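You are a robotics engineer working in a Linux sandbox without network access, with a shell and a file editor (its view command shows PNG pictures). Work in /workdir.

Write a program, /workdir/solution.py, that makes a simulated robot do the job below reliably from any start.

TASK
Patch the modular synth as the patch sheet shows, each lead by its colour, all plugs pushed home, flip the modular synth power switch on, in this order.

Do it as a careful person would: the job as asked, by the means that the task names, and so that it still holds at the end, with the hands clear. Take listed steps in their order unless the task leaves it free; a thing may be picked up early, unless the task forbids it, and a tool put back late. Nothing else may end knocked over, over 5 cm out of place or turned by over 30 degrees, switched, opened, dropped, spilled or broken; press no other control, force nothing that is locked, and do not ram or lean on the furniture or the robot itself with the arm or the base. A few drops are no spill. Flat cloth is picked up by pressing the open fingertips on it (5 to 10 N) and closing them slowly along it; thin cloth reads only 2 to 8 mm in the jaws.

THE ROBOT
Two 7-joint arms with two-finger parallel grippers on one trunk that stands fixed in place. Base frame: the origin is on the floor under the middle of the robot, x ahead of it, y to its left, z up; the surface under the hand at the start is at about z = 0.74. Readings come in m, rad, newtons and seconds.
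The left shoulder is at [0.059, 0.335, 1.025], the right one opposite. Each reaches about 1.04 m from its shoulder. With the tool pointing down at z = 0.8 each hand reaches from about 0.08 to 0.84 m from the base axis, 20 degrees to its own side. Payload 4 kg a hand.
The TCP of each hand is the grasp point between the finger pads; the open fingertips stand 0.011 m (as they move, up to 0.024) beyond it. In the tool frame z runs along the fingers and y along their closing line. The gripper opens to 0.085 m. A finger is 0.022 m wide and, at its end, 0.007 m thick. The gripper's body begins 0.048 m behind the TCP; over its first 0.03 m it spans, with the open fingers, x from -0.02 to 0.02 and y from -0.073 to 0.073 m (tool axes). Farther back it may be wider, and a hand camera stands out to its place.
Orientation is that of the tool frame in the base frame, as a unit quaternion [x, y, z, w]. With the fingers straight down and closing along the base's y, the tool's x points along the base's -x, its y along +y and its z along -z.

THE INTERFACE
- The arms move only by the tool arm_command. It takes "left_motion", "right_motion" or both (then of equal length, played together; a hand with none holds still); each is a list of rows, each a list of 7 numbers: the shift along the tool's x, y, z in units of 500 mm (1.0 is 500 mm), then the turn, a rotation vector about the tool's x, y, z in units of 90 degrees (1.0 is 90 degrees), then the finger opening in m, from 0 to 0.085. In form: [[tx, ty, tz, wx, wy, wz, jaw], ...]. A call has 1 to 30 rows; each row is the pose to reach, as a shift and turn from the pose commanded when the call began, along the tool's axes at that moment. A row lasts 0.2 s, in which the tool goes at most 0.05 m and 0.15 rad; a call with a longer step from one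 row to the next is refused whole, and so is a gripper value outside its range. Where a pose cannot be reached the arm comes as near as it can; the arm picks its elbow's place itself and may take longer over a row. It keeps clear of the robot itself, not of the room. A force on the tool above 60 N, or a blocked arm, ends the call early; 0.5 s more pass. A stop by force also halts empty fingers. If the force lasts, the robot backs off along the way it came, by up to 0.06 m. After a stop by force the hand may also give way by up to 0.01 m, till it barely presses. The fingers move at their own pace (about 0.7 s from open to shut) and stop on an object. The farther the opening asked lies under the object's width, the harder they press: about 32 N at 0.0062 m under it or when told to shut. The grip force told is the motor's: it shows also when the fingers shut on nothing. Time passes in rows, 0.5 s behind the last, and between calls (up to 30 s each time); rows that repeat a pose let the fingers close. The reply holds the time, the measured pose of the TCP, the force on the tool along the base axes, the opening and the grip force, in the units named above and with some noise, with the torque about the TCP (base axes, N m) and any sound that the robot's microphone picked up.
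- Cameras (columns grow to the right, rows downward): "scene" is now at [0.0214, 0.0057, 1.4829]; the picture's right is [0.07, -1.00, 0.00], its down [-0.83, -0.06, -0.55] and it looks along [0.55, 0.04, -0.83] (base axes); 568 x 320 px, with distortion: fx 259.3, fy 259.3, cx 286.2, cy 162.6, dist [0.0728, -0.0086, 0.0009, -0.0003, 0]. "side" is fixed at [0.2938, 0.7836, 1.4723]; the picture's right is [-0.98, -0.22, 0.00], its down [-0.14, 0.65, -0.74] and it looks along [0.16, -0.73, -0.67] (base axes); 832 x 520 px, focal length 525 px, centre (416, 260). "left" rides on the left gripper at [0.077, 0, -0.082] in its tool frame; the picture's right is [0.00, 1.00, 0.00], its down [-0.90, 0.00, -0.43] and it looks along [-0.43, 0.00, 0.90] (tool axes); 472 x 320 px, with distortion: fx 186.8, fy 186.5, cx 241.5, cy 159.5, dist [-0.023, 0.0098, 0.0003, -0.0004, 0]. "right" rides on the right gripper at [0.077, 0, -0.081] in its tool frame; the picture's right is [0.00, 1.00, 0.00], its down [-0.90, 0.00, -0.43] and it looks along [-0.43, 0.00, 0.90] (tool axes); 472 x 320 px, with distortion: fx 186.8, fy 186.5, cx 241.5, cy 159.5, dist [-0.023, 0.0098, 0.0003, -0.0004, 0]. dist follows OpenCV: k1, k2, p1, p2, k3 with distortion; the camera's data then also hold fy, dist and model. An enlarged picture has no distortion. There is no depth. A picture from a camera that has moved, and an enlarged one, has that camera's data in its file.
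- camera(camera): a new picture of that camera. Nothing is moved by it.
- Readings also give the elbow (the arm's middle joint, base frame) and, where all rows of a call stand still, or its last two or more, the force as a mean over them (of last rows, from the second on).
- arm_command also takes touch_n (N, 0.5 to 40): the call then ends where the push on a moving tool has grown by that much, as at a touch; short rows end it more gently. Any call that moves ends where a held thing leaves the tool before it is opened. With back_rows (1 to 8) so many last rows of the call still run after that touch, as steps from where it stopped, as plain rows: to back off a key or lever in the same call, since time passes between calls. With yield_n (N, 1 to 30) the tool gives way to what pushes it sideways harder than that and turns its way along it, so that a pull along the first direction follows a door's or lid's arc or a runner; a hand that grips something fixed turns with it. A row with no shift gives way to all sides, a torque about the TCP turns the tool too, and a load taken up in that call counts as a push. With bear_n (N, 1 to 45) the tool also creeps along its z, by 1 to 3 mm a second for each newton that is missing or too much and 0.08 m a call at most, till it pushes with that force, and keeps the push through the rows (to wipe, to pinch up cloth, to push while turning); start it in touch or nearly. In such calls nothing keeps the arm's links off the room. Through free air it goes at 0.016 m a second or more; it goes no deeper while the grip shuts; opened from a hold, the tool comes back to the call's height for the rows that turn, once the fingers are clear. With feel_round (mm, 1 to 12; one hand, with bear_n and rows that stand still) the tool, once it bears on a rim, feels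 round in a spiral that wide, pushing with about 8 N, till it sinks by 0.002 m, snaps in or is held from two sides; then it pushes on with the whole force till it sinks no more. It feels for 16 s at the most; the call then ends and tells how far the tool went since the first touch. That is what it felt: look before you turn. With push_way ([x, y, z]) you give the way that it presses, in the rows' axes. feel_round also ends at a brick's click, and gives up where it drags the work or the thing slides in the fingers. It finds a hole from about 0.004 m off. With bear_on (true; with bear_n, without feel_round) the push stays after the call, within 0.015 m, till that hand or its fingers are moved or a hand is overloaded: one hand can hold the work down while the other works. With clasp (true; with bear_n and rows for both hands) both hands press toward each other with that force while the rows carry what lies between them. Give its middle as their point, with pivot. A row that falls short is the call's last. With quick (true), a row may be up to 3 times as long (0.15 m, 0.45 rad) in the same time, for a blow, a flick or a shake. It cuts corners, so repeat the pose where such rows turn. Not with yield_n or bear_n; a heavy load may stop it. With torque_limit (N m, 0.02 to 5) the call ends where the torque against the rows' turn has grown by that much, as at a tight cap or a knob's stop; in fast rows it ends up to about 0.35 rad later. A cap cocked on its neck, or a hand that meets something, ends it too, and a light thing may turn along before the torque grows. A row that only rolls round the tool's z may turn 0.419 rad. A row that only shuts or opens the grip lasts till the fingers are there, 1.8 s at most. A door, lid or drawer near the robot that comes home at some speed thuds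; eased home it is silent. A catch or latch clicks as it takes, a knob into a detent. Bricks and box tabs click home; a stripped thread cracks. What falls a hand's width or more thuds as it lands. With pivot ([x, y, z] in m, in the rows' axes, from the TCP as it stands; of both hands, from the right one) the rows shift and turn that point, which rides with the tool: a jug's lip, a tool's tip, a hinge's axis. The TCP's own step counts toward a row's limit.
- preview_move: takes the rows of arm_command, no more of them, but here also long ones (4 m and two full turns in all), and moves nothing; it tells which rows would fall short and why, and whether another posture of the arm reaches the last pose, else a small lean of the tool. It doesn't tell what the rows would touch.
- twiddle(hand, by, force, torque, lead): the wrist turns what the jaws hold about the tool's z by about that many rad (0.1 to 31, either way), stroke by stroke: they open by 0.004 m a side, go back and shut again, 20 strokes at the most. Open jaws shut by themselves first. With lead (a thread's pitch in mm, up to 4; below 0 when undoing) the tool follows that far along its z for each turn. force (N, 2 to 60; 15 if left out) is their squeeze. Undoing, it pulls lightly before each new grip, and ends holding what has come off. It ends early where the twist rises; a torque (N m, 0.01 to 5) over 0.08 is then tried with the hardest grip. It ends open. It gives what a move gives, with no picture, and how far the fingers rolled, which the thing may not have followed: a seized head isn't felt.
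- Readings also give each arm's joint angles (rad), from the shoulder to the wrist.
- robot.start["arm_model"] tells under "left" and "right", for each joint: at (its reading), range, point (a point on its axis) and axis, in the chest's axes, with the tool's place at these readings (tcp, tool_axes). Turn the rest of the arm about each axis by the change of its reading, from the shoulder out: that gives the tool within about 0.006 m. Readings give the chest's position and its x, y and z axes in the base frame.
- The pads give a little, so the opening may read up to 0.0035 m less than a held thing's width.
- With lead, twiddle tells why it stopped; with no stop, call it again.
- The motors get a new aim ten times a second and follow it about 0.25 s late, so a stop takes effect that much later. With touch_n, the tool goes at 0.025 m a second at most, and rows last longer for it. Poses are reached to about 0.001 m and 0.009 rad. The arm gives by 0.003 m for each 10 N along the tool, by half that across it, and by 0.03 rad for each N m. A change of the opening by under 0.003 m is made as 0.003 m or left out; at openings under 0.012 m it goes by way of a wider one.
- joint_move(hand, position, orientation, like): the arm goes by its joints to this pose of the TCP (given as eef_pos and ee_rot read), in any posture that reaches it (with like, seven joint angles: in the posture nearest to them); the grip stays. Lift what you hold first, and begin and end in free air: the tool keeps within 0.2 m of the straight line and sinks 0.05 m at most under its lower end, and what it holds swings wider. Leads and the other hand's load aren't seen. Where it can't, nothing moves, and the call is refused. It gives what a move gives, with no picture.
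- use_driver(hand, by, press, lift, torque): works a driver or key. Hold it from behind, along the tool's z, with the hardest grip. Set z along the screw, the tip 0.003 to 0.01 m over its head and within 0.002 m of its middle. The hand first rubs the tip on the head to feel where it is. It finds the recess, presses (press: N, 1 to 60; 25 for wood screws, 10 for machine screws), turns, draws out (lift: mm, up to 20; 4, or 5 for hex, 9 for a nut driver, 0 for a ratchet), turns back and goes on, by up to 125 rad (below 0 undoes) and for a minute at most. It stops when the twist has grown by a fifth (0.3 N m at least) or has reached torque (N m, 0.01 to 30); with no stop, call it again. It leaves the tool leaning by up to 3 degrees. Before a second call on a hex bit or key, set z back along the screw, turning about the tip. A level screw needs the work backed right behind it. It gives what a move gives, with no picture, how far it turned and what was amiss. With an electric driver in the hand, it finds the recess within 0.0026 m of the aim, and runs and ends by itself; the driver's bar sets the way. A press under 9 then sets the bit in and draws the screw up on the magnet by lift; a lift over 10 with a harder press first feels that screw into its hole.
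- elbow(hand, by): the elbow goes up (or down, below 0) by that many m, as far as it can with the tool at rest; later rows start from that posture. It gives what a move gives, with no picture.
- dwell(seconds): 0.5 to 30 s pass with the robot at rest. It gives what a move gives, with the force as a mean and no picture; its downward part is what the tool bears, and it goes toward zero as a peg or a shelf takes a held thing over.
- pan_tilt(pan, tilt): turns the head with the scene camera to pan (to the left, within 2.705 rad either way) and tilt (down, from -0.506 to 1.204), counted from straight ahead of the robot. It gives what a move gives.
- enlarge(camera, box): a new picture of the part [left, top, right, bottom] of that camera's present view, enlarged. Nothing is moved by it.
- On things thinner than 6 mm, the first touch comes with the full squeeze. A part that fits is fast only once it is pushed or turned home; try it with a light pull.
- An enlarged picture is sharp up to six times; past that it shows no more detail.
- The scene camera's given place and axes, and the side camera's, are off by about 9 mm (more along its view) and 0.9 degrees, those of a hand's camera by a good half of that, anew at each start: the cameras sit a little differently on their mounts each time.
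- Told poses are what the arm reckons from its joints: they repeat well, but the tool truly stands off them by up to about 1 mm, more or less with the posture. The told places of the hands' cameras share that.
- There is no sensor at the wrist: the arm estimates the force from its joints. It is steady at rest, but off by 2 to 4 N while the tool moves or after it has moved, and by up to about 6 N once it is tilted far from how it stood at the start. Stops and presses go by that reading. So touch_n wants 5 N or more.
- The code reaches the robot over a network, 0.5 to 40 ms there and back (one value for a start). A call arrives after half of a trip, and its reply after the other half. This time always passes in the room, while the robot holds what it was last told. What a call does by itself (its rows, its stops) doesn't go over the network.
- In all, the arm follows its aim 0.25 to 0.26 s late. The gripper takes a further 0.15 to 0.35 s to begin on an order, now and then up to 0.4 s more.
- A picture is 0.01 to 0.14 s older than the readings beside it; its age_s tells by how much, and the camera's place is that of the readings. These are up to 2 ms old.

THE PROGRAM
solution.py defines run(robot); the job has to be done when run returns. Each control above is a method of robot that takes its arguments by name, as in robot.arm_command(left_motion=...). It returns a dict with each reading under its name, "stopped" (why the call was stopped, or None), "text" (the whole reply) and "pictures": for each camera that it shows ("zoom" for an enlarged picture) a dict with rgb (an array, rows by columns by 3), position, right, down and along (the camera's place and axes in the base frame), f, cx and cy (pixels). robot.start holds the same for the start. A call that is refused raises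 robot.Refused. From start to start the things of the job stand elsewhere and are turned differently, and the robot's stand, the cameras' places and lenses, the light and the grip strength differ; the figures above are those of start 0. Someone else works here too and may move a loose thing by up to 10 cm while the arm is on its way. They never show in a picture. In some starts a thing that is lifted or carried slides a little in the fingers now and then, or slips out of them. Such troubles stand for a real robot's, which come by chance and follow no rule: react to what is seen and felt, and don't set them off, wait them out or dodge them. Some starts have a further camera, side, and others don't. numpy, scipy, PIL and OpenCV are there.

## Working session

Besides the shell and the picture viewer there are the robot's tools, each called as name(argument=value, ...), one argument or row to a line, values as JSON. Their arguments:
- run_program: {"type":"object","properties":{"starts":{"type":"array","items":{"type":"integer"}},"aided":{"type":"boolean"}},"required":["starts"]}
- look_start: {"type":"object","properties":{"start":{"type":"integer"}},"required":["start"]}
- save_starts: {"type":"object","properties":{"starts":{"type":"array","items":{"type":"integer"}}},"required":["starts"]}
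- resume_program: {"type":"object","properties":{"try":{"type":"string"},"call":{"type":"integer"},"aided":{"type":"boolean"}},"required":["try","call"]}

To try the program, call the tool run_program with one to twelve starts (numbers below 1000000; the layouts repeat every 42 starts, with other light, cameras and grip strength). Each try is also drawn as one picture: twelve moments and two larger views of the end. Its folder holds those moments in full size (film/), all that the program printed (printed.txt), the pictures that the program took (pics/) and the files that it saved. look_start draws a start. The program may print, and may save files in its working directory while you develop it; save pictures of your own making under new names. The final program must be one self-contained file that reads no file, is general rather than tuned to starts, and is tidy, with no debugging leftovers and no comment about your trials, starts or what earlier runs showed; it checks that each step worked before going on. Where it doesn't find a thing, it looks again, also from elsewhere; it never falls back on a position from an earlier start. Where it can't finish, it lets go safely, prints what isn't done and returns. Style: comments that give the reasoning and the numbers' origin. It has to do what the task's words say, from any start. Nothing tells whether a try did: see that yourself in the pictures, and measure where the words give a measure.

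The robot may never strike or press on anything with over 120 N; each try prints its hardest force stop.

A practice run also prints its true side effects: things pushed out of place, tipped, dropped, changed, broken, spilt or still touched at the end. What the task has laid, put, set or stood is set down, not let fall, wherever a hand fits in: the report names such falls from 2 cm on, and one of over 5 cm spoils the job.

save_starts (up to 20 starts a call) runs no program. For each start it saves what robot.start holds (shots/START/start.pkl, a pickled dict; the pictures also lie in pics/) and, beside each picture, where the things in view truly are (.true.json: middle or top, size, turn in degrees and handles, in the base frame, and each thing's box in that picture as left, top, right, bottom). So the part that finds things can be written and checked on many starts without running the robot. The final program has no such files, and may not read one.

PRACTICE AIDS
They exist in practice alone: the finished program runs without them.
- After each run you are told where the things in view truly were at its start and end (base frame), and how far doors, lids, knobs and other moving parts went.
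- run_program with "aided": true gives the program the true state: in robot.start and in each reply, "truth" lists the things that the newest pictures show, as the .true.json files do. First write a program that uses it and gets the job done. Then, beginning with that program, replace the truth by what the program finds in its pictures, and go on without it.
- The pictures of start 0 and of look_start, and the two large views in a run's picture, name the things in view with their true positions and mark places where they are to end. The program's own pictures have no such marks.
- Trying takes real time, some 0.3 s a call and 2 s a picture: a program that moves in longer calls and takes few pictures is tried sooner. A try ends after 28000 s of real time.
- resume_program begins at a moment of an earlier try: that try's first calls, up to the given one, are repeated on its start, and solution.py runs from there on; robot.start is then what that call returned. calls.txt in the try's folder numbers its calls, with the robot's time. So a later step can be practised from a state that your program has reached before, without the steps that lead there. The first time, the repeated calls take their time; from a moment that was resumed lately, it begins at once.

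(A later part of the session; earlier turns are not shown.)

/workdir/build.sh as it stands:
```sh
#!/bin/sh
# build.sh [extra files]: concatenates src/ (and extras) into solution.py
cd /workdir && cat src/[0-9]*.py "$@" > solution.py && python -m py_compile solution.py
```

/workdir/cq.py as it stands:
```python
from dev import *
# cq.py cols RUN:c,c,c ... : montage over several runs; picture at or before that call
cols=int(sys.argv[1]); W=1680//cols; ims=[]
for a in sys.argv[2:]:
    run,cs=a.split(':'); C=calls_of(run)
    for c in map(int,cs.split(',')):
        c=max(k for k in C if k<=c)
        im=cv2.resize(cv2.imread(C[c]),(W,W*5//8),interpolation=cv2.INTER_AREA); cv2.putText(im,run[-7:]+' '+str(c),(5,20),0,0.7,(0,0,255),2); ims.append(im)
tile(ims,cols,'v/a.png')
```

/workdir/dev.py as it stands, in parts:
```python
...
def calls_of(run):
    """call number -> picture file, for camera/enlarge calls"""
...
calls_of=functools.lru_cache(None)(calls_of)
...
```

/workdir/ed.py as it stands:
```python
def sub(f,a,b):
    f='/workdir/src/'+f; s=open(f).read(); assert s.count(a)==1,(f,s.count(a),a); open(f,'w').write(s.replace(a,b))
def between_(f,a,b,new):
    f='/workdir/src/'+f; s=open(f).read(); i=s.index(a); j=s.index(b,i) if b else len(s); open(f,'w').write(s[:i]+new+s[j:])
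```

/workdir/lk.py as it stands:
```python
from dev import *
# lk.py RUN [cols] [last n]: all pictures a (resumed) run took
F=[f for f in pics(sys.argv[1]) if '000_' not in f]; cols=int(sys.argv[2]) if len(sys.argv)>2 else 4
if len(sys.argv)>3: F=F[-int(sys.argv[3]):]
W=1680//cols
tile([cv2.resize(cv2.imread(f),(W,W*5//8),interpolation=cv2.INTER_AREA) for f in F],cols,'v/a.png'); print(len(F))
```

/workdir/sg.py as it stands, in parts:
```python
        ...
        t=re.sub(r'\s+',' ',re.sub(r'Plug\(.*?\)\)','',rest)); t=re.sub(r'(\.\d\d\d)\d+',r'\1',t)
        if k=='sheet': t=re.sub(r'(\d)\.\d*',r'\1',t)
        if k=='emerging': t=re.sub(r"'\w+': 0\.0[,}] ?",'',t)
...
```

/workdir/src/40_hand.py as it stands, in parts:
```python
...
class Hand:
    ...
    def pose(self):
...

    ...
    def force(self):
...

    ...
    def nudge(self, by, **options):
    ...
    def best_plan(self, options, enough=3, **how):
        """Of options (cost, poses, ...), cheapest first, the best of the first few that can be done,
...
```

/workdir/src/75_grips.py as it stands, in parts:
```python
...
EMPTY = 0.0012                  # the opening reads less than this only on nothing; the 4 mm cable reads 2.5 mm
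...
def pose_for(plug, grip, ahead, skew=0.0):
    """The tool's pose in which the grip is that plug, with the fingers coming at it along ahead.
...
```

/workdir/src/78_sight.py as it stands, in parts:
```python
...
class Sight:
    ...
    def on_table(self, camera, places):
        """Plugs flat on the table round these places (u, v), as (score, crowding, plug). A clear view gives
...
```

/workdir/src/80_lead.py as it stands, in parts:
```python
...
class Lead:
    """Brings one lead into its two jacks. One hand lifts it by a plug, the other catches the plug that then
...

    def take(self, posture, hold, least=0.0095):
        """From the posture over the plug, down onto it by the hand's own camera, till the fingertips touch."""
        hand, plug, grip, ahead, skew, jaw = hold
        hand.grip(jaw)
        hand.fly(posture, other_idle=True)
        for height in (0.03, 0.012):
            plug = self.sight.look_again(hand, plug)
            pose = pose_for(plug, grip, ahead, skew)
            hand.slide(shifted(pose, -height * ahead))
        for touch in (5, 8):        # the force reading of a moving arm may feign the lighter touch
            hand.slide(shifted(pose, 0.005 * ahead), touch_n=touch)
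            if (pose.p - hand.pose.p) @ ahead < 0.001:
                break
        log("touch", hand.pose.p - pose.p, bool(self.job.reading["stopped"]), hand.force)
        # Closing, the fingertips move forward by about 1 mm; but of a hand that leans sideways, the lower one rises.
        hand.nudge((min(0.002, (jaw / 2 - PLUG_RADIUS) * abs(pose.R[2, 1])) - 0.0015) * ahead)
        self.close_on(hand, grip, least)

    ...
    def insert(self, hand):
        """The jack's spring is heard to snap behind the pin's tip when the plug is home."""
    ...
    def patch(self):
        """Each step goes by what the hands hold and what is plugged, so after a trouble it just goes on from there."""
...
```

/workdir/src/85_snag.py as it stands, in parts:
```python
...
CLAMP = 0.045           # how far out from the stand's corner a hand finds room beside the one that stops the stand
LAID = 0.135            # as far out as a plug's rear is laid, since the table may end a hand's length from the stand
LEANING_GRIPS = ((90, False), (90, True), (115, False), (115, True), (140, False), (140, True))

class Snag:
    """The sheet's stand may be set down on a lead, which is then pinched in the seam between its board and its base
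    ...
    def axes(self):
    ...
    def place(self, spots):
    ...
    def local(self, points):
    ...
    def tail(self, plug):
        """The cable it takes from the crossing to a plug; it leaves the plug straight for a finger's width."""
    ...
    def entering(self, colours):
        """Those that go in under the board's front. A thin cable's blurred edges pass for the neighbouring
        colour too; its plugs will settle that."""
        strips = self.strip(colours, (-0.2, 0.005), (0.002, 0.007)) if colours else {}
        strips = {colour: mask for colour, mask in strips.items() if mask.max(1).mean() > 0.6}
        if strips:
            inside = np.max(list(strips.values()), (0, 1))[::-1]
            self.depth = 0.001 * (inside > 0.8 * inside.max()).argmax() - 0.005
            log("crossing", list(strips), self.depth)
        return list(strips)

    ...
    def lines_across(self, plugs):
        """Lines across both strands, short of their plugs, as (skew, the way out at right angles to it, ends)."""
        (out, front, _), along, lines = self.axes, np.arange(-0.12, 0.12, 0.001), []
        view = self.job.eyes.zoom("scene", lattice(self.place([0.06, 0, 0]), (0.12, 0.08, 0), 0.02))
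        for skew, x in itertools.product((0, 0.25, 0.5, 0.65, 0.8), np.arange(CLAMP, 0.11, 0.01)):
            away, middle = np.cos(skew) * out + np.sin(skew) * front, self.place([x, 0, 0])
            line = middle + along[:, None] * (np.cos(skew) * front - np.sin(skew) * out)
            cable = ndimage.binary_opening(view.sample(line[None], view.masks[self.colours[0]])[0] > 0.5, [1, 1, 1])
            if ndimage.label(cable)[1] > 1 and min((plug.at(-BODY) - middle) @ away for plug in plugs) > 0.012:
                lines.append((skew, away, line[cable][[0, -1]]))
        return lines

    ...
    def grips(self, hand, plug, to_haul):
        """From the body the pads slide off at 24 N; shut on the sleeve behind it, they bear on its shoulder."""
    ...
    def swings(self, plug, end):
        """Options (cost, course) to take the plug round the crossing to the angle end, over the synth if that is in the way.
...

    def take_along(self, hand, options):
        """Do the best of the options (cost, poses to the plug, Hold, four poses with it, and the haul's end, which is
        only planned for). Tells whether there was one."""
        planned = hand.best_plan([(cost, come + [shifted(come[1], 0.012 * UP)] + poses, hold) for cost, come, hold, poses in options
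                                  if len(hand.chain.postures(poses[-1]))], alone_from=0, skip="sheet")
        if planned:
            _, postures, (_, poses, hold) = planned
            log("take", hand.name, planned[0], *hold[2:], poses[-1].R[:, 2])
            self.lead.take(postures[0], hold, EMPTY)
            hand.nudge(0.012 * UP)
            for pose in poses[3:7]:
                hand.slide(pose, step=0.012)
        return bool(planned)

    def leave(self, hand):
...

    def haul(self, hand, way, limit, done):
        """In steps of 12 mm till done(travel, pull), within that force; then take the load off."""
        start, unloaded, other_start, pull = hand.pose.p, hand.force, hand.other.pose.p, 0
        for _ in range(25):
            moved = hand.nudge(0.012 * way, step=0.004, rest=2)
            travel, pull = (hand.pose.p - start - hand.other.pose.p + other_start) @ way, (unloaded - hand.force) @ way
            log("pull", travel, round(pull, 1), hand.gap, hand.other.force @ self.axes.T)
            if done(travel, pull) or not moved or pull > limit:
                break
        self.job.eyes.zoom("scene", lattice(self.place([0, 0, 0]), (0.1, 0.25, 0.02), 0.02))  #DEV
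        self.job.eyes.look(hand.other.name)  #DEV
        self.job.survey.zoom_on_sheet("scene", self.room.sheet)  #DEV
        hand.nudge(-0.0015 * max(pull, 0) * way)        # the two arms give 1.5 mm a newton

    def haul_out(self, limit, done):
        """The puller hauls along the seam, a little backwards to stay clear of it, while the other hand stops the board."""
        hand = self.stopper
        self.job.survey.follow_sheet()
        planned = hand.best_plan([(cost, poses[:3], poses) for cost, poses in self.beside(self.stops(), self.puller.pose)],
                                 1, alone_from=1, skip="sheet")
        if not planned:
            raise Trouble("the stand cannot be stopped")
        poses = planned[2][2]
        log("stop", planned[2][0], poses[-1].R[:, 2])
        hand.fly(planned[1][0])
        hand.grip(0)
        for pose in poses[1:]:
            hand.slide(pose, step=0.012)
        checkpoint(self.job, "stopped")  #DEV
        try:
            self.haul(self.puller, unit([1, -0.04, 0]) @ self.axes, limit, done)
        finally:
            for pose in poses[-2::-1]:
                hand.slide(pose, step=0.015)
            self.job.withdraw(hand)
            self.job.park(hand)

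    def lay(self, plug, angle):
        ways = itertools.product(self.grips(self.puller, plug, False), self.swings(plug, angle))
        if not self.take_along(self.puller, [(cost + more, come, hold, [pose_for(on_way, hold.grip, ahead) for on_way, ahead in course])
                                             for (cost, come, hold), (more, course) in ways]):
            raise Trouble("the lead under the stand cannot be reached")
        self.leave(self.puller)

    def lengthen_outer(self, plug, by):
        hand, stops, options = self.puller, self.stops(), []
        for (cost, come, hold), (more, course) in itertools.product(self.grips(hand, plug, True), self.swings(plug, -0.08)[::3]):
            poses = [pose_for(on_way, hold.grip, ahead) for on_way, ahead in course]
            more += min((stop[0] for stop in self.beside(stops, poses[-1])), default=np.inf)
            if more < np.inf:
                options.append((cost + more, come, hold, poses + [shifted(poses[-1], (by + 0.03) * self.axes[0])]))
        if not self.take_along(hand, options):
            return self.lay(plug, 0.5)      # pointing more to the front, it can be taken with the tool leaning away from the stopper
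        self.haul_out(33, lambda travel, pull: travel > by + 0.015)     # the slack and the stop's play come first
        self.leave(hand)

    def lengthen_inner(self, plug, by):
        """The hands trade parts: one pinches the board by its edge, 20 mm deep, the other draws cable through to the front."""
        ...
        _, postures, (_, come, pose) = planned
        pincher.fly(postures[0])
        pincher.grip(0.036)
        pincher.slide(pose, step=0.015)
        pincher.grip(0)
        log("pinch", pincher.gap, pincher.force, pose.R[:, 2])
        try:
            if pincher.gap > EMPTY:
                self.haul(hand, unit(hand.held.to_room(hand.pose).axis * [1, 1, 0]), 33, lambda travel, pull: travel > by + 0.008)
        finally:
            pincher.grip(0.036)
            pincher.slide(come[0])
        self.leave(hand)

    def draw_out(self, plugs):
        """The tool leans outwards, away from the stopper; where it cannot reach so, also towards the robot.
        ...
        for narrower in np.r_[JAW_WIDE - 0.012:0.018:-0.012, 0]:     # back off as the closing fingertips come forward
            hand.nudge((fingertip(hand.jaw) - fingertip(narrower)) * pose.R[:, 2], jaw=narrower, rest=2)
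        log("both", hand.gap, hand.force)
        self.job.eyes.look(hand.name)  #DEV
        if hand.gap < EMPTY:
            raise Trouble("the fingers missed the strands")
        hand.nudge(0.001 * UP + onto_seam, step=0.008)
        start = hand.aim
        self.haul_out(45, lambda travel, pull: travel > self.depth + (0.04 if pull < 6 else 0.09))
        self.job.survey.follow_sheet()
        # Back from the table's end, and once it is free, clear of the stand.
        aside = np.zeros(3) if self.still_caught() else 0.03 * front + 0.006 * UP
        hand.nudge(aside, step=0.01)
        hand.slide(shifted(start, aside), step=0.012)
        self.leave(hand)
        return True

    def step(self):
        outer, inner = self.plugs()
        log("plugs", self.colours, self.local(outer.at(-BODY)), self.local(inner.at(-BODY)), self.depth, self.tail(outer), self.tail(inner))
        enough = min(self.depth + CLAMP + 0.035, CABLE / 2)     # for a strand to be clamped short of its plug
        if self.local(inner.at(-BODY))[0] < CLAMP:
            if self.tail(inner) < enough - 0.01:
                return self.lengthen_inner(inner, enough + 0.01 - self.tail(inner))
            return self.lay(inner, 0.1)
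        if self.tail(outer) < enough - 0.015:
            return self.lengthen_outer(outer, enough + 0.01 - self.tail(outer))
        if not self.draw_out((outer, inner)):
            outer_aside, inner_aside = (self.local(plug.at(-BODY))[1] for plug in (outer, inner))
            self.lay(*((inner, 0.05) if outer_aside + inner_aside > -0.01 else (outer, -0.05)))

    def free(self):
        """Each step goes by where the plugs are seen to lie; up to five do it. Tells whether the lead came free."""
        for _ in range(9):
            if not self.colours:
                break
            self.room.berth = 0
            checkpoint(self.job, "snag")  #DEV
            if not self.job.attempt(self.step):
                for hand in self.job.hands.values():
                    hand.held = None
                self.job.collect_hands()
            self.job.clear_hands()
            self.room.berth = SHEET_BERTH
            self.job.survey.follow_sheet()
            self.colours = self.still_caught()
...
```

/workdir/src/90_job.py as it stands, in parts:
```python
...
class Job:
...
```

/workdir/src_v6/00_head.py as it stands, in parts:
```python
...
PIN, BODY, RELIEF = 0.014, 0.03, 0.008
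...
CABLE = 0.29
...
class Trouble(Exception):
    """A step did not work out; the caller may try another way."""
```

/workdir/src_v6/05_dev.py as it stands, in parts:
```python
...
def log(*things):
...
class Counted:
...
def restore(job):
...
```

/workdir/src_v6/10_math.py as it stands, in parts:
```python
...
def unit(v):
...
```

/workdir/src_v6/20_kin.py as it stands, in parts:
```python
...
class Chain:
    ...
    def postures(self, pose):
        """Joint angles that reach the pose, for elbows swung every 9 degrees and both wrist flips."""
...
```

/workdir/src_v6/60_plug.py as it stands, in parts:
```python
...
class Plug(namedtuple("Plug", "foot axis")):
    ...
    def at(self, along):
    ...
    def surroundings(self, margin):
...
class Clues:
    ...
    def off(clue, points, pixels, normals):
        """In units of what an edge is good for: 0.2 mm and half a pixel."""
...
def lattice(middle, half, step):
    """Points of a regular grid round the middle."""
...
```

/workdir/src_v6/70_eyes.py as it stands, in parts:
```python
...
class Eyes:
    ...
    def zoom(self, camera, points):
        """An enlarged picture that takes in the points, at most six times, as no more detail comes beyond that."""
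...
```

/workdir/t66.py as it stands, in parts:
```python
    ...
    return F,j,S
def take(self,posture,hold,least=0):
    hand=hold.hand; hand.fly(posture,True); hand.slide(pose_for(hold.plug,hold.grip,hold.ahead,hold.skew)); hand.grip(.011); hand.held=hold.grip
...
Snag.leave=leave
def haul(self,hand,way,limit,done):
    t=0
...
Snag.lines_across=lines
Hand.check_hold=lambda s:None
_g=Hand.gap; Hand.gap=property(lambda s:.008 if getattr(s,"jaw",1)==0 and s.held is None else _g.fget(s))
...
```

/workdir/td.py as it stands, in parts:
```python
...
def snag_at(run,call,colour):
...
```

```bash
cd /workdir && sed -i "s/if k=='sheet': t=/if k=='sheet' and max(abs(float(x)) for x in re.findall(r'-?\\\\d+\\\\.?\\\\d*',t))<2.5 or k in('gap','crossing'): continue\n        if k=='sheet': t=/" sg.py && python sg.py 054_start{3,8,19,23,38} | sed "s/\['[a-z]*'\] //; s/ 0.00[23] *\]/]/g" | cut -c1-170
```

```text
054_start3
c43 emerging {'blue': 0.2, 'red': 0.63, 'pink': 1.0}
c48 plugs [ 0.032 -0.035] [-0.259 0.046] 0.033 0.075 0.230
c48 take left 9.514 [-0. -0.000 -1. ] -0.3 0.028 [ 0.383 0.717 -0.582]
c74 plugs [ 0.028 -0.041] [0.122 0.024] 0.033 0.075 0.162
c74 take left 8.597 [ 0.264 -0.131 -0.955] 0 0.022 [ 0.292 -0.040 -0.955]
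c97 sheet [-13 -3 0] 3
c99 plugs [ 0.027 -0.036] [ 0.130 -0.001] 0.031 0.071 0.166
c99 take left 26.282 [ 0.286 -0.070 -0.955] 0 0.022 [ 0.412 -0.457 -0.787]
c118 stop 8.556 [ 0.818 0.39 -0.422] 4:5 15:6 26:8 36:9 48:8 63:8 72:9
c151 sheet [ 7 1 -0] -2
c153 plugs [0.097 0.001] [0.127 0.053] 0.004 0.102 0.148
c155 take left 1.877 [ 0.000 0.000 -1. ] 0 0.022 [ 0.301 0.386 -0.871]
c181 plugs [0.135 0.008] [0.096 0.002] 0.004 0.144 0.102
c183 take left 5.931 [-0.000 0.000 -1. ] -0.3 0.028 [ 0.23 -0.455 -0.859]
c207 sheet [ 0 3 -0] -0
c209 plugs [ 0.096 -0.004] [0.135 0.057] 0.005 0.103 0.155
c211 take left 1.953 [-0.000 -0.000 -1. ] 0 0.022 [ 0.304 0.384 -0.871]
c236 plugs [0.137 0.012] [ 0.096 -0.001] 0.004 0.146 0.102
c238 take left 5.995 [ 0.000 -0.000 -1. ] -0.3 0.028 [ 0.226 -0.457 -0.859]
c264 plugs [ 0.095 -0.006] [0.138 0.073] 0.005 0.103 0.163
c266 take left 2.034 [ 0. 0.000 -1. ] 0 0.022 [ 0.305 0.382 -0.871]
c293 plugs [0.136 0.011] [ 0.095 -0.008] 0.005 0.146 0.103
c295 take left 6.396 [ 0. -0.000 -1. ] -0.3 0.028 [ 0.224 -0.458 -0.859]
054_start8
c43 emerging {'red': 0.58, 'pink': 1.0}
c46 plugs [ 0.151 -0.088] [-0.116 0.056] 0.016 0.189 0.115
c46 take left 4.945 [ 0. 0. -1.] 0 0.022 [ 0.134 0.459 -0.877]
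c73 plugs [ 0.150 -0.087] [0.091 0.010] 0.006 0.18 0.1
c75 clamp 2.479 [ 0.066 -0.026 0.013] [ 0.171 -0.764 -0.621]
c88 both 0.003 [1. 1.8 0.5]
c92 stop 0.229 [ 0.690 0.154 -0.707] 10:3 12:9 19:10 23:14 25:19 27:24 29:28 96:1
c121 sheet [ 2 -17 0] -0
c123 emerging {
c138 emerging {
054_start19
c43 emerging {'red': 0.56, 'pink': 1.0}
c45 plugs [ 0.167 -0.119] [-0.091 0.037] 0.041 0.240 0.063
c45 take right 11.085 [ 0.000 0.000 -1. ] 0 0.022 [ 0.292 0.043 -0.955]
c62 sheet [ 2 2 -0] -0
c68 pinch 0.003 [-1.7 -1. 3.8] [-0.167 -0.849 -0.501 ] 2:7 6:12 12:16 20:17 28:19 38:18 48:22 58:22 67:24 76:26
c97 sheet [ -2 -12 0] 1
c100 plugs [ 0.100 -0.108] [-0.136 0.081] 0.02 0.162 0.143
c100 take left 8.366 [ 0.000 0.000 -1. ] -0.3 0.028 [ 0.157 0.452 -0.877]
c127 sheet [-9 -0 -0] 1
c129 plugs [ 0.086 -0.124] [ 0.110 -0.018] -0.005 0.151 0.111
c131 take left 6.080 [-0.000 -0.000 -1. ] 0.3 0.028 [-0.059 0.418 -0.906]
c158 plugs [ 0.127 -0.026] [0.111 0.005] 0.008 0.142 0.121
c160 clamp 0.877 [ 0.086 -0.017 0.013] [ 0.149 -0.768 -0.621]
c172 both 0.003 [-0.9 -0.2 0.5]
c176 stop 0.159 [ 0.563 0.109 -0.819] 7:5 8:11 10:18 12:23 29:20 31:25 84:4
c202 sheet [ -4 -10 0] -1
c204 emerging {
c218 emerging {
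054_start23
c43 emerging {'red': 0.52, 'pink': 1.0}
c46 plugs [ 0.116 -0.079] [-0.162 0.038] 0.087 0.218 0.085
c46 take right 17.440 [ 0.287 -0.067 -0.955] 0 0.022 [ 0.294 0.026 -0.955]
c65 sheet [ 4 6 -0] -1
c71 pinch 0.005 [-2.4 2.1 0.5] [ 0.097 -0.949 -0.299] 1:7 2:15 6:18 12:23 20:25 29:29 37:29 47:31 54:32 65:34
c99 sheet [ 34 -12 0 ] 11
c102 plugs [ 0.038 -0.096] [-0.193 0.099] 0.074 0.148 0.155
c102 take left 8.732 [ 0.000 0.000 -1. ] -0.3 0.028 [ 0.313 0.524 -0.791]
c129 sheet [-5 -2 0] 1
c131 plugs [ 0.029 -0.104] [ 0.065 -0.012] -0.005 0.118 0.071
c133 take left 8.603 [-0. -0. -1.] -0.55 0.034 [ 0.56 -0.273 -0.782]
c160 sheet [-12 54 -0] -3
c162 plugs [ 0.063 -0.001] [0.058 0.031] 0.076 0.140 0.144
c164 clamp 5.158 [0.046 0.008 0.013] [ 0.177 -0.763 -0.621]
c177 both 0.003 [-0.8 0.2 0.9]
c181 stop 3.113 [ 0.688 0.16 -0.707] 5:5 5:12 7:17 13:19 15:25 17:29 20:35 22:36 25:36 27:37 30:37
c201 STOPPED stopped in row 4 (right hand): the arm was blocked (hand on something outside); the commanded pose is now the me 31:2
c214 sheet [-42 73 -0] -5
c227 sheet [ 19 -44 0] 1
c229 plugs [ 0.069 -0.004] [0.053 0.005] 0.059 0.128 0.114
c231 take left 1.103 [-0.000 0.000 -1. ] 0 0.022 [-0. 0. -1.]
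c242 TROUBLE the fingers missed the plug
c258 plugs [ 0.065 -0.000] [0.053 0.005] 0.059 0.125 0.114
c260 take left 0.856 [-0.000 0.000 -1. ] 0 0.022 [ 0.087 -0.413 -0.906]
c272 TROUBLE the fingers missed the plug
c288 plugs [ 0.065 -0.004] [0.053 0.005] 0.059 0.124 0.114
c290 take left 0.854 [-0.000 0.000 -1. ] 0 0.022 [ 0.087 -0.413 -0.906]
c304 TROUBLE the fingers missed the plug
c317 plugs [0.057 0.004] [0.053 0.005] 0.059 0.160 0.114
c319 take left 0.699 [ 0.000 -0.000 -1. ] 0 0.022 [-0. 0. -1.]
c329 TROUBLE the fingers missed the plug
c348 plugs [ 0.072 -0.002] [0.053 0.005] 0.059 0.131 0.114
c350 take left 1.016 [ 0.000 -0.000 -1. ] 0 0.022 [ 0.087 -0.413 -0.906]
c362 TROUBLE the fingers missed the plug
054_start38
c43 emerging {'purple': 1.0, 'pink': 0.76}
c47 plugs [ 0.036 -0.021] [-0.257 0.055] 0.048 0.087 0.216
c47 take left 3.252 [ 0. 0.000 -1. ] 0 0.022 [-0. 0. -1.]
c74 plugs [ 0.034 -0.019] [0.117 0.041] 0.046 0.083 0.173
c74 take left 19.638 [-0. -0.000 -1. ] 0 0.022 [-0.003 -0.422 -0.906]
c92 stop 8.894 [ 0.677 0.460 -0.573] 7:6 9:10 17:12 18:18 38:14 44:18 53:18 67:16 77:19
c129 sheet [ 2 13 -0 ] -5
c131 plugs [0.090 0.017] [0.047 0.103] 0.046 0.138 0.148
c133 take left 1.319 [-0. -0. -1.] 0 0.022 [-0. 0. -1.]
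c166 TROUBLE a plug of the lead under the stand is not to be seen
c185 TROUBLE a plug of the lead under the stand is not to be seen
c205 TROUBLE a plug of the lead under the stand is not to be seen
c225 TROUBLE a plug of the lead under the stand is not to be seen
c245 TROUBLE a plug of the lead under the stand is not to be seen
c258 plugs [0.092 0.004] [0.100 0.020] 0.045 0.138 0.146
c260 clamp 9.343 [0.060 0.013 0.013] [ 0.148 -0.626 -0.764]
c273 both 0.004 [-1.5 -0.1 3. ]
c277 stop 5.617 [ 0.792 0.439 -0.422] 6:6 7:10 9:16
c288 STOPPED stopped in row 6 (left hand): the held thing left the tool; the commanded pose is now the measured one 49:-0
c293 STOPPED stopped in row 2 (left hand): the held thing left the tool; the commanded pose is now the measured one
c301 sheet [ 9 48 -0] -6
c304 STOPPED stopped in row 3 (left hand): the held thing left the tool; the commanded pose is now the measured one
c314 sheet [ 1 -6 0] 0
```

```bash
cd /workdir; OMP_NUM_THREADS=1 python td.py 4 054_start8:138:pink 054_start19:218:pink 054_start3:153:pink 054_start3:181:pink 054_start3:209:pink 054_start38:131:purple 054_start38:157:purple 054_start38:258:purple 054_start38:316:purple 054_start23:131:pink 054_start23:162:pink 054_start23:229:pink
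```

```text
(no output)
```

View /workdir/v/a.png

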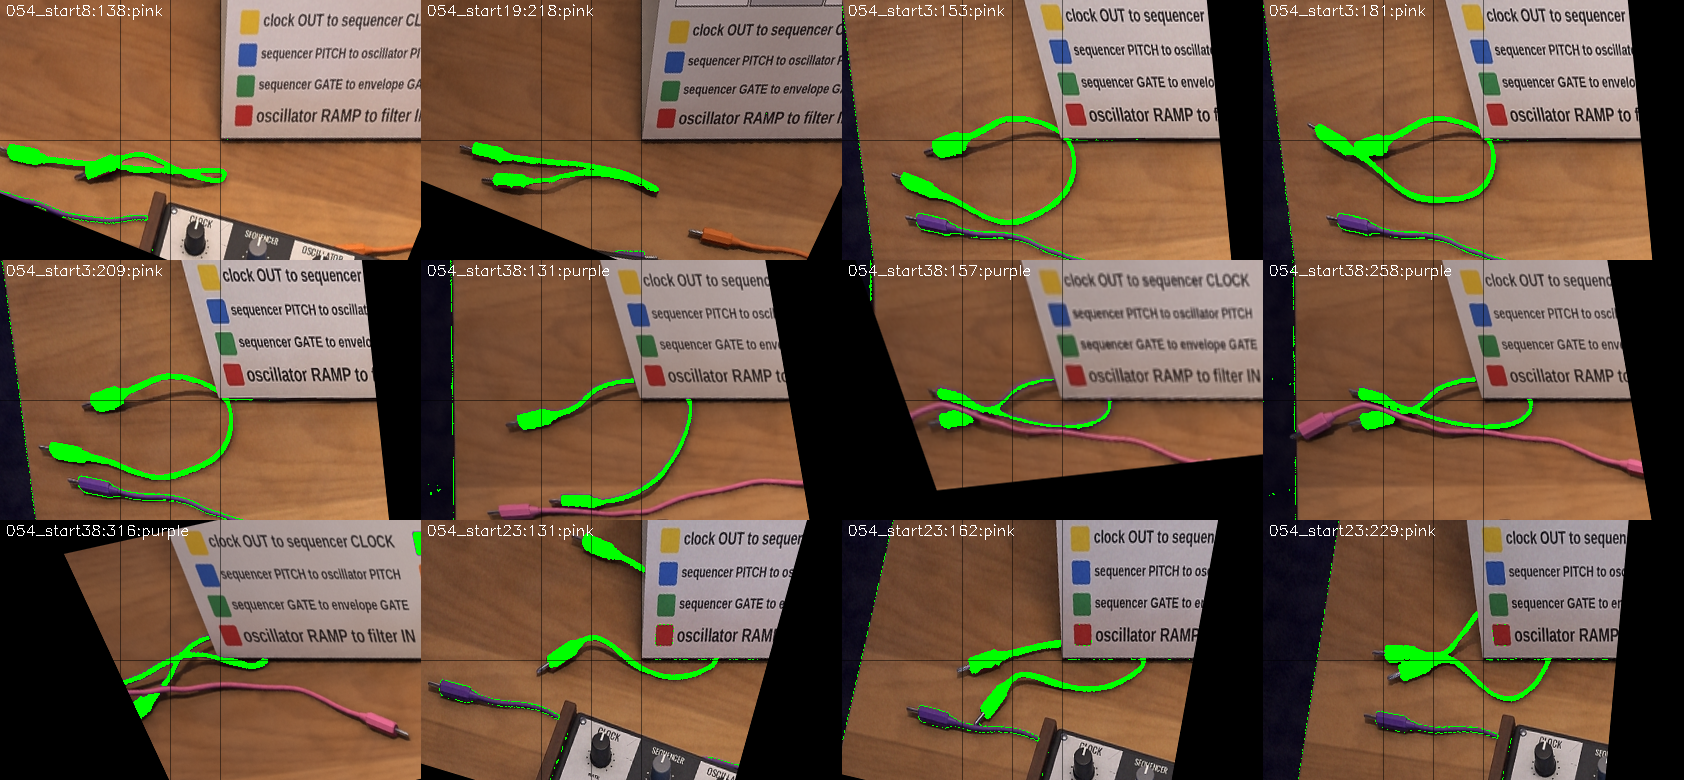

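```bash
cd /workdir && grep -n "c13[3-9]\|c14[0-9]\|c15[0-9]" runs/054_start38/log.txt | cut -c1-170 | head -12; python - <<'EOF'
from dev import *
print([c for c in calls_of('054_start38') if 130<c<300])
EOF
python cq.py 4 054_start38:140,142,156,157,267,274,289,290
```

```text
33:[211s c133 f0] take left 1.3197 Plug(foot=array([0.019 , 0.    , 0.0199]), axis=array([1., 0., 0.])) [-0. -0. -1.] 0 0.022 [-0.  0. -1.]
34:[220s c136 f0] lying [(0.9082377141132087, array([-0.0025,  0.0004,  0.    ]), array([0.0211, 0.9998, 0.0004]), [36])]
35:[221s c138 f0] lying [(0.8813657310243015, array([ 0.0001, -0.0002,  0.    ]), array([0.0228, 0.9997, 0.0001]), [30])]
36:[224s c140 f0] touch [-0.0003  0.0002 -0.0033] True [-1.5 -0.8  2.2]
37:[226s c142 f0] gap 0.0111 40.0
38:[245s c157 f0] sheet [ 0.0093  0.0076 -0.0052] -0.0023
39:[245s c158 f0] crossing ['purple'] 0.045
[131, 132, 136, 138, 156, 157, 158, 159, 160, 163, 166, 171, 175, 176, 177, 178, 179, 182, 185, 190, 195, 196, 197, 198, 199, 202, 205, 210, 215, 216, 217, 218, 219, 222, 225, 230, 235, 236, 237, 238, 239, 242, 245, 250, 255, 256, 257, 258, 259, 265, 274, 276, 277, 289, 290, 291]
```

View /workdir/v/a.png

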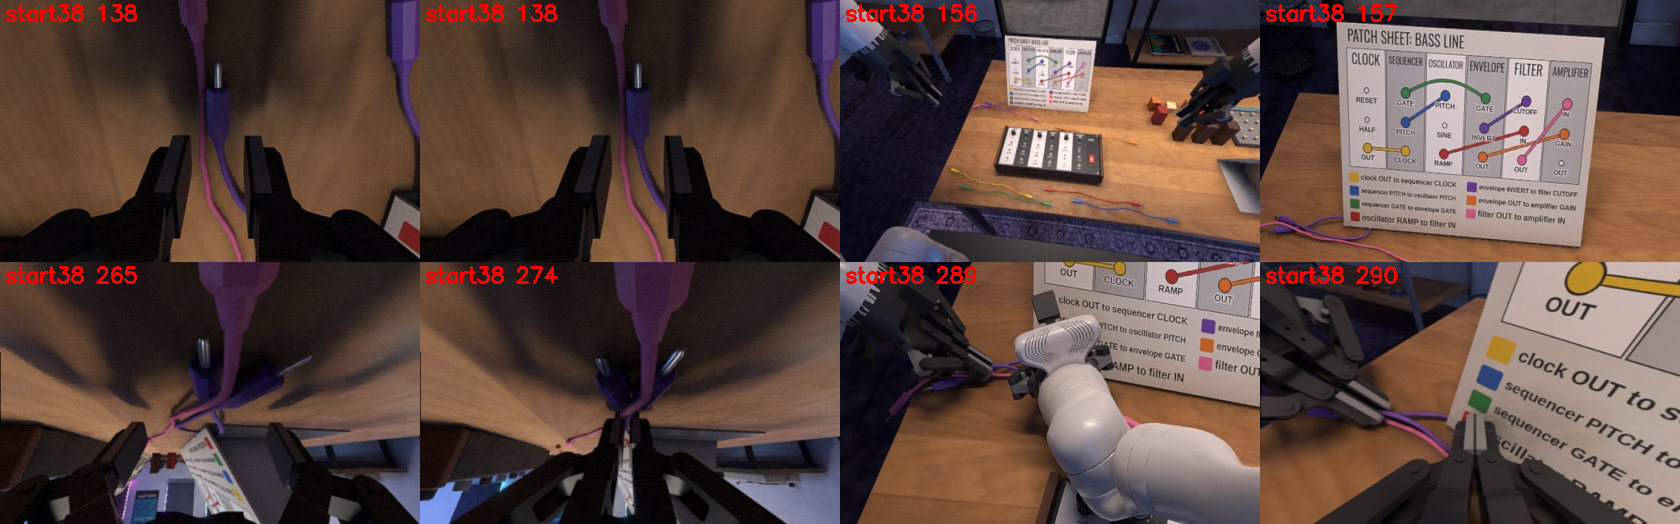

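```bash
cd /workdir && cat > v/e1.py <<'EOF'
import sys; sys.path.insert(0,'/workdir')
from ed import *
f='85_snag.py'
between_(f,'    def haul(self, hand, way, limit, done):','        self.job.eyes.zoom("scene", lattice(self.place([0, 0, 0]), (0.1','''    def haul(self, hand, way, done):
        """In steps of 12 mm till done(travel, pull); near the most that a wrist bears, in small ones that let
        the cable creep. Then take the load off."""
        start, unloaded, other_start, pull = hand.pose.p, hand.force, hand.other.pose.p, 0
        for _ in range(60):
            moved = hand.nudge(np.clip(0.002 * (MOST_PULL - pull), 0, 0.012) * way, step=0.004, rest=2 if pull < MOST_PULL - 6 else 8)
            travel, pull = (hand.pose.p - start - hand.other.pose.p + other_start) @ way, (unloaded - hand.force) @ way
            log("pull", travel, round(pull, 1), hand.gap, hand.other.force @ self.axes.T)
            if done(travel, pull) or not moved:
                break
''')
sub(f,'def haul_out(self, limit, done):','def haul_out(self, done):')
sub(f,'unit([1, -0.04, 0]) @ self.axes, limit, done)','unit([1, -0.04, 0]) @ self.axes, done)')
sub(f,'self.haul_out(33, lambda','self.haul_out(lambda')
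sub(f,'self.haul_out(45, lambda','self.haul_out(lambda')
sub(f,'* [1, 1, 0]), 33, lambda','* [1, 1, 0]), lambda')
sub(f,'LEANING_GRIPS = ','MOST_PULL = 34          # N across the fingers; at some 36 N a wrist gives way\nLEANING_GRIPS = ')
EOF
python v/e1.py; ls runs/054_start23/*.pkl; cat resume.sh; cat > x20.py <<'EOF'
def work(self):
    restore(self)
    s=Snag.__new__(Snag); s.job,s.room=self,self.room; s.puller=self.hands['left']; s.stopper=self.hands['right']; s.colours=['pink']; s.depth=.076
    s.haul(s.puller, unit([1,-.04,0])@s.axes, lambda t,p: t>.076+(.04 if p<6 else .09))
Job.work=work
def run(robot):
    job=Job(Counted(robot)); job.work()
EOF
```

```text
runs/054_start23/state0038_prepared.pkl
runs/054_start23/state0044_snag.pkl
runs/054_start23/state0100_snag.pkl
runs/054_start23/state0130_snag.pkl
runs/054_start23/state0161_snag.pkl
runs/054_start23/state0189_stopped.pkl
runs/054_start23/state0228_snag.pkl
runs/054_start23/state0253_snag.pkl
runs/054_start23/state0283_snag.pkl
runs/054_start23/state0315_snag.pkl
runs/054_start23/state0340_snag.pkl
#!/bin/sh
# resume.sh RUN CALL [extra.py]: builds solution.py with the state last saved at or before that call
cd /workdir; f=$(ls runs/$1/state*.pkl | awk -F'state' -v c=$2 'substr($2,1,4)+0<=c' | tail -1); c=$2; shift; shift
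./build.sh "$@"; python -c "import zlib,base64,pickle;s=pickle.load(open('$f','rb'));s['call']=$c;print('STATE = '+repr(base64.b64encode(zlib.compress(pickle.dumps(s)))))" >> solution.py; echo $f
```

```bash
cd /workdir && ./resume.sh 054_start23 189 x20.py
```

```text
runs/054_start23/state0189_stopped.pkl
```

resume_program(
  try="054_start23",
  call=189,
)

```text
start 23: the program ran to its end; ended at 362 s after 29 calls; force stops 0; side effects: ms pink lead is still touched; picture: runs/055_start23/film.png
truly, at the start (base frame, m): yellow patch lead middle [0.345, 0.187, 0.743]; yellow plug middle [0.354, 0.361, 0.746], turned -7.0 degrees; yellow plug middle [0.337, 0.014, 0.746], turned -7.0 degrees; blue patch lead middle [0.372, -0.314, 0.744]; blue plug middle [0.315, -0.151, 0.746], turned -78.0 degrees; blue plug middle [0.429, -0.478, 0.746], turned 14.0 degrees; green patch lead middle [0.389, 0.202, 0.743]; green plug middle [0.4, 0.376, 0.746], turned -8.0 degrees; green plug middle [0.378, 0.028, 0.746], turned -7.0 degrees; red patch lead middle [0.362, -0.242, 0.743]; red plug middle [0.36, -0.07, 0.746], turned 1.0 degrees; red plug middle [0.365, -0.414, 0.746], turned 4.0 degrees; purple patch lead middle [0.645, 0.165, 0.743]; purple plug middle [0.641, 0.338, 0.746], turned -2.0 degrees; purple plug middle [0.65, -0.01, 0.746], turned -3.0 degrees; orange patch lead middle [0.623, -0.303, 0.743]
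truly, at the end (base frame, m): yellow patch lead middle [0.345, 0.187, 0.743]; yellow plug middle [0.354, 0.361, 0.746], turned -7.0 degrees; yellow plug middle [0.337, 0.014, 0.746], turned -7.0 degrees; blue patch lead middle [0.372, -0.314, 0.744]; blue plug middle [0.315, -0.151, 0.746], turned -78.0 degrees; blue plug middle [0.429, -0.478, 0.746], turned 14.0 degrees; green patch lead middle [0.389, 0.202, 0.743]; green plug middle [0.4, 0.376, 0.746], turned -8.0 degrees; green plug middle [0.378, 0.028, 0.746], turned -7.0 degrees; red patch lead middle [0.362, -0.242, 0.743]; red plug middle [0.36, -0.07, 0.746], turned 1.0 degrees; red plug middle [0.365, -0.414, 0.746], turned 4.0 degrees; purple patch lead middle [0.643, 0.165, 0.743]; purple plug middle [0.64, 0.339, 0.746], turned -2.0 degrees; purple plug middle [0.65, -0.01, 0.746], turned 1.0 degrees; orange patch lead middle [0.623, -0.303, 0.743]
```

```bash
cd /workdir; cut -c1-150 runs/055_start23/log.txt; python lk.py 055_start23 3 3
```

```text
[307s c190 f0] pull 0.0041 5.4 0.0032 [ 2.8041  0.5805 -0.4   ]
[308s c191 f0] pull 0.0052 11.6 0.0032 [ 7.6154  0.0787 -1.2   ]
[310s c192 f0] pull 0.0074 13.4 0.0032 [12.8005 -1.0233 -1.9   ]
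[311s c193 f0] pull 0.011 20.3 0.0032 [16.4163 -4.0193 -2.7   ]
[313s c194 f0] pull 0.0131 24.9 0.0032 [21.1843 -3.3817 -1.9   ]
[314s c195 f0] pull 0.0158 29.5 0.0032 [27.8935 -2.7845 -1.8   ]
[317s c196 f0] pull 0.0221 30.6 0.0032 [29.3841 -3.4388 -2.8   ]
[320s c197 f0] pull 0.0285 29.9 0.0032 [28.4759 -4.2544 -2.    ]
[322s c198 f0] pull 0.0357 32.3 0.0032 [29.1352 -4.5103 -2.8   ]
[324s c199 f0] pull 0.0408 30.7 0.0032 [27.6514 -4.2682 -2.9   ]
[327s c200 f0] pull 0.0468 31.2 0.0032 [28.6954 -2.8681 -2.7   ]
[330s c201 f0] pull 0.0521 31.3 0.0032 [28.7947 -1.5566 -2.7   ]
[332s c202 f0] pull 0.058 31.1 0.0032 [29.4835 -2.1273 -2.6   ]
[335s c203 f0] pull 0.0618 31.7 0.0032 [30.5028 -2.1588 -2.3   ]
[337s c204 f0] pull 0.0655 32.6 0.0032 [30.8403 -2.0318 -2.3   ]
[340s c205 f0] pull 0.0683 31.4 0.0032 [30.8403 -2.0318 -2.2   ]
[342s c206 f0] pull 0.0735 32.1 0.0032 [31.3794 -2.3624 -2.4   ]
[344s c207 f0] pull 0.0772 31.6 0.0032 [31.282  -2.3398 -2.1   ]
[347s c208 f0] pull 0.0825 31.6 0.0032 [30.0886 -3.4998 -2.2   ]
[349s c209 f0] pull 0.0852 32.9 0.0032 [31.1895 -4.0636 -1.4   ]
[352s c210 f0] pull 0.0878 32.7 0.0032 [31.7966 -4.102  -1.    ]
[354s c211 f0] pull 0.0896 33.2 0.0032 [31.774  -4.1994 -0.9   ]
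[356s c212 f0] pull 0.0919 32.8 0.0032 [31.9688 -4.2446 -0.8   ]
[359s c213 f0] pull 0.0936 33.8 0.0032 [31.774  -4.1994 -0.7   ]
[361s c214 f0] pull 0.1579 0.9 0.0029 [-2.7884 -0.0708 -0.8   ]
3
```

View /workdir/v/a.png

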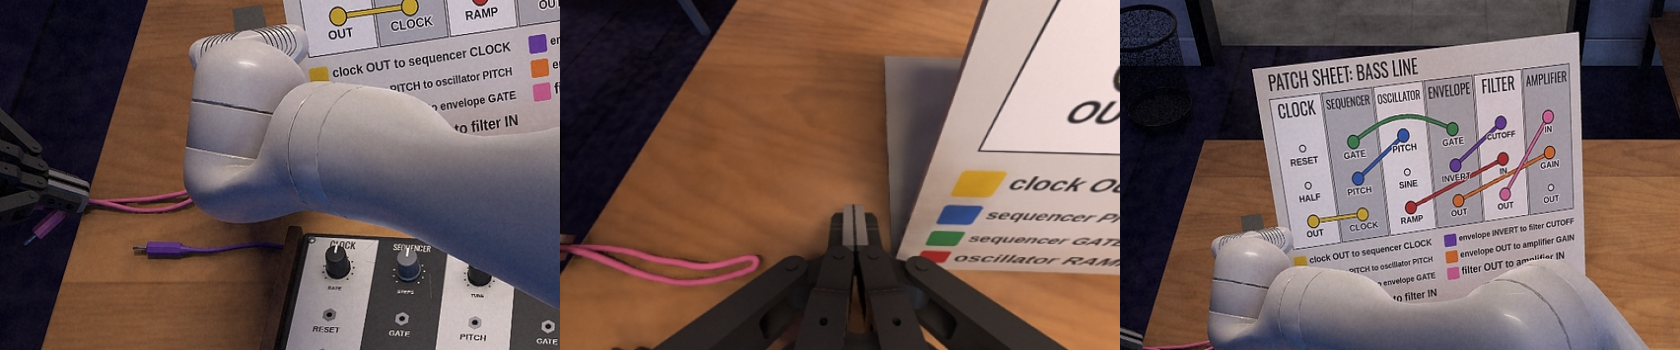

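```bash
cd /workdir; cat > v/e1.py <<'EOF'
import sys; sys.path.insert(0,'/workdir')
from ed import *
f='85_snag.py'
sub(f,'''            inside = np.max(list(strips.values()), (0, 1))[::-1]
            self.depth = 0.001 * (inside > 0.8 * inside.max()).argmax() - 0.005
''','''            # Further out, a strand that arches up may seem to touch the board as well.
            mask = np.max(list(strips.values()), 0)[:, ::-1]
            runs, share = ndimage.label(mask.max(0) > 0.7 * mask.max())[0], mask.mean(0)
            innermost = runs[(share > 0.7 * share.max()) & (runs > 0)].max(initial=1)
            self.depth = 0.001 * (runs == innermost).argmax() - 0.005
''')
between_(f,'    def take_along(self, hand, options):','        planned = hand.best_plan([(cost, come','''    def take_along(self, hand, options, lightly=False):
        """Do the best of the options (cost, poses to the plug, Hold, four poses with it, and the haul's end, which is
        only planned for). Tells whether there was one. Taken lightly, a cable alongside stays under the fingertips."""
''')
sub(f,'self.lead.take(postures[0], hold, EMPTY)','self.lead.take(postures[0], hold, EMPTY, 0.005 if lightly else 0.0015)')
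between_(f,'    def lay(self, plug, angle):','    def lengthen_outer','''    def lay(self, plug, front):
        """Out past the corner, with its rear so far to the front."""
        angle = np.arcsin(np.clip(front / min(self.tail(plug), self.depth + LAID), -0.6, 0.6))
        options = [(cost + more, come, hold, [pose_for(on_way, hold.grip, ahead) for on_way, ahead in course])
                   for (cost, come, hold), (more, course) in itertools.product(self.grips(self.puller, plug, False), self.swings(plug, angle))]
        crowding = self.lead.sight.crowding(self.job.eyes.zoom("scene", plug.surroundings(0.05)), plug)
        log("crowding", crowding)
        if not self.take_along(self.puller, options, crowding > 0.05):
            raise Trouble("the lead under the stand cannot be reached")
        self.leave(self.puller)

''')
sub(f,'return self.lay(plug, 0.5)      # pointing','return self.lay(plug, 0.035)    # pointing')
between_(f,'        enough = min(self.depth + CLAMP','    def free(self):','''        (_, outer_front, _), (inner_out, inner_front, _) = (self.local(plug.at(-BODY)) for plug in (outer, inner))
        enough = min(self.depth + CLAMP + 0.035, CABLE / 2)     # for a strand to be clamped short of its plug
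        beside_outer, beside_inner = max(outer_front + 0.025, 0.01), min(inner_front - 0.025, -0.01)
        if inner_out < CLAMP:
            if self.tail(inner) < enough - 0.01:
                return self.lengthen_inner(inner, enough + 0.01 - self.tail(inner))
            return self.lay(inner, beside_outer)
        # Turned outwards, the inner strand crosses the seam squarely and runs through at half the force.
        spare = min(CABLE - enough - 0.01, self.depth + LAID + 0.02) - self.tail(outer)
        if spare > 0.025:
            return self.lengthen_outer(outer, spare)
        if not self.draw_out((outer, inner)):
            self.lay(*((inner, beside_outer) if inner_front - beside_outer > beside_inner - outer_front - 0.01 else (outer, beside_inner)))

''')
sub(f,'if ndimage.label(cable)[1] > 1 and min(','if (ndimage.label(cable)[1] > 1 or cable.sum() > 7) and min(')
f='80_lead.py'
sub(f,'def take(self, posture, hold, least=0.0095):','def take(self, posture, hold, least=0.0095, clear=0.0015):')
sub(f,'''        """From the posture over the plug, down onto it by the hand's own camera, till the fingertips touch."""''','''        """From the posture over the plug, down onto it by the hand's own camera till the fingertips touch, and so far clear again."""''')
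sub(f,'abs(pose.R[2, 1])) - 0.0015) * ahead)','abs(pose.R[2, 1])) - clear) * ahead)')
EOF
python v/e1.py; cat > t69.py <<'EOF'
from td import *
G=Snag.free.__globals__; G['log']=lambda *a:None
for run,call,colour in(('054_start3',44,'pink'),('054_start8',44,'pink'),('054_start19',44,'pink'),('054_start23',44,'pink'),('054_start38',44,'purple'),('054_start23',130,'pink'),('054_start19',128,'pink'),('054_start3',152,'pink'),('054_start38',130,'purple'),('054_start23',161,'pink'),('054_start8',72,'pink'),('054_start8',137,'pink')):
    S,v=snag_at(run,call,colour); S.job.eyes.zoom=lambda *a:v
    print(run,call,S.entering([colour]),round(S.depth,3))
S,v=snag_at('054_start38',131,'purple'); S.job.eyes.zoom=lambda *a:v
L=Lead(S.job,'purple',S.job.patch['purple'])
for s,c,p in L.sight.on_table('scene',[S.room.panel.local(S.place([.08,-.02,0]))[:2]]): print(s,c,S.local(p.foot))
EOF
OMP_NUM_THREADS=1 python t69.py; sed -i 's/def take(self,posture,hold,least=0):/def take(self,posture,hold,least=0,clear=0):/; s/def haul(self,hand,way,limit,done)/def haul(self,hand,way,done)/; s/^Hand.check_hold=/Sight.crowding=lambda *a:0\nHand.check_hold=/' t66.py; OMP_NUM_THREADS=1 timeout 500 python t66.py 3 38 | sed 's/(array.*))//' | cut -c1-110
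```

```text
054_start3 44 ['pink'] 0.035
054_start8 44 ['pink'] 0.016
054_start19 44 ['pink'] 0.041
054_start23 44 ['pink'] 0.086
054_start38 44 ['purple'] 0.048
054_start23 130 ['pink'] 0.064
054_start19 128 ['pink'] -0.005
054_start3 152 ['pink'] 0.004
054_start38 130 ['purple'] 0.046
054_start23 161 ['pink'] 0.076
054_start8 72 ['pink'] 0.006
054_start8 137 [] 0.03
0.8798396613917947 0.15456451 [0.1199 0.0248 0.0028]
0.8029297587939602 0.23704436 [0.0773 0.1028 0.0028]
== 3
   plugs ['pink'] [ 0.04  -0.035  0.004] [-0.255  0.04   0.004] 0.036 0.084 0.223
   take left 9.152  [ 0.  0. -1.] -0.55 0.034 [ 0.301  0.384 -0.873]
   plugs ['pink'] [ 0.04  -0.035  0.004] [0.135 0.01  0.004] 0.036 0.084 0.171
   take left 8.266  [ 0.272 -0.115 -0.955] 0 0.022 [ 0.293 -0.041 -0.955]
   plugs ['pink'] [0.033 0.031 0.004] [0.135 0.01  0.004] 0.036 0.076 0.171
   take left 21.192  [ 0. -0. -1.] 0 0.022 [ 0.387 -0.48  -0.788]
   stop 9.033 [ 0.84   0.34  -0.423]
   plugs ['pink'] [ 0.124 -0.009  0.004] [0.093 0.008 0.004] 0.036 0.161 0.13
   clamp 11.537 [0.064 0.005 0.014] [ 0.383 -0.683 -0.622]
   stop 5.588 [ 0.84   0.34  -0.423]
True True 6 s cpu 195
== 38
   plugs ['pink'] [ 0.04  -0.025  0.004] [-0.255  0.055  0.004] 0.048 0.092 0.214
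   take left 3.334  [ 0.  0. -1.] 0 0.022 [-0.054  0.419 -0.906]
   plugs ['pink'] [ 0.04  -0.025  0.004] [0.135 0.01  0.004] 0.048 0.092 0.183
   take left 17.567  [-0. -0. -1.] 0 0.022 [-0.002 -0.423 -0.906]
   stop 7.27 [ 0.856  0.299 -0.423]
   plugs ['pink'] [ 0.104 -0.009  0.004] [0.089 0.007 0.004] 0.048 0.153 0.137
   clamp 4.519 [0.064 0.004 0.014] [ 0.048 -0.642 -0.765]
   stop 3.089 [ 0.856  0.299 -0.423]
True True 7 s cpu 161
```

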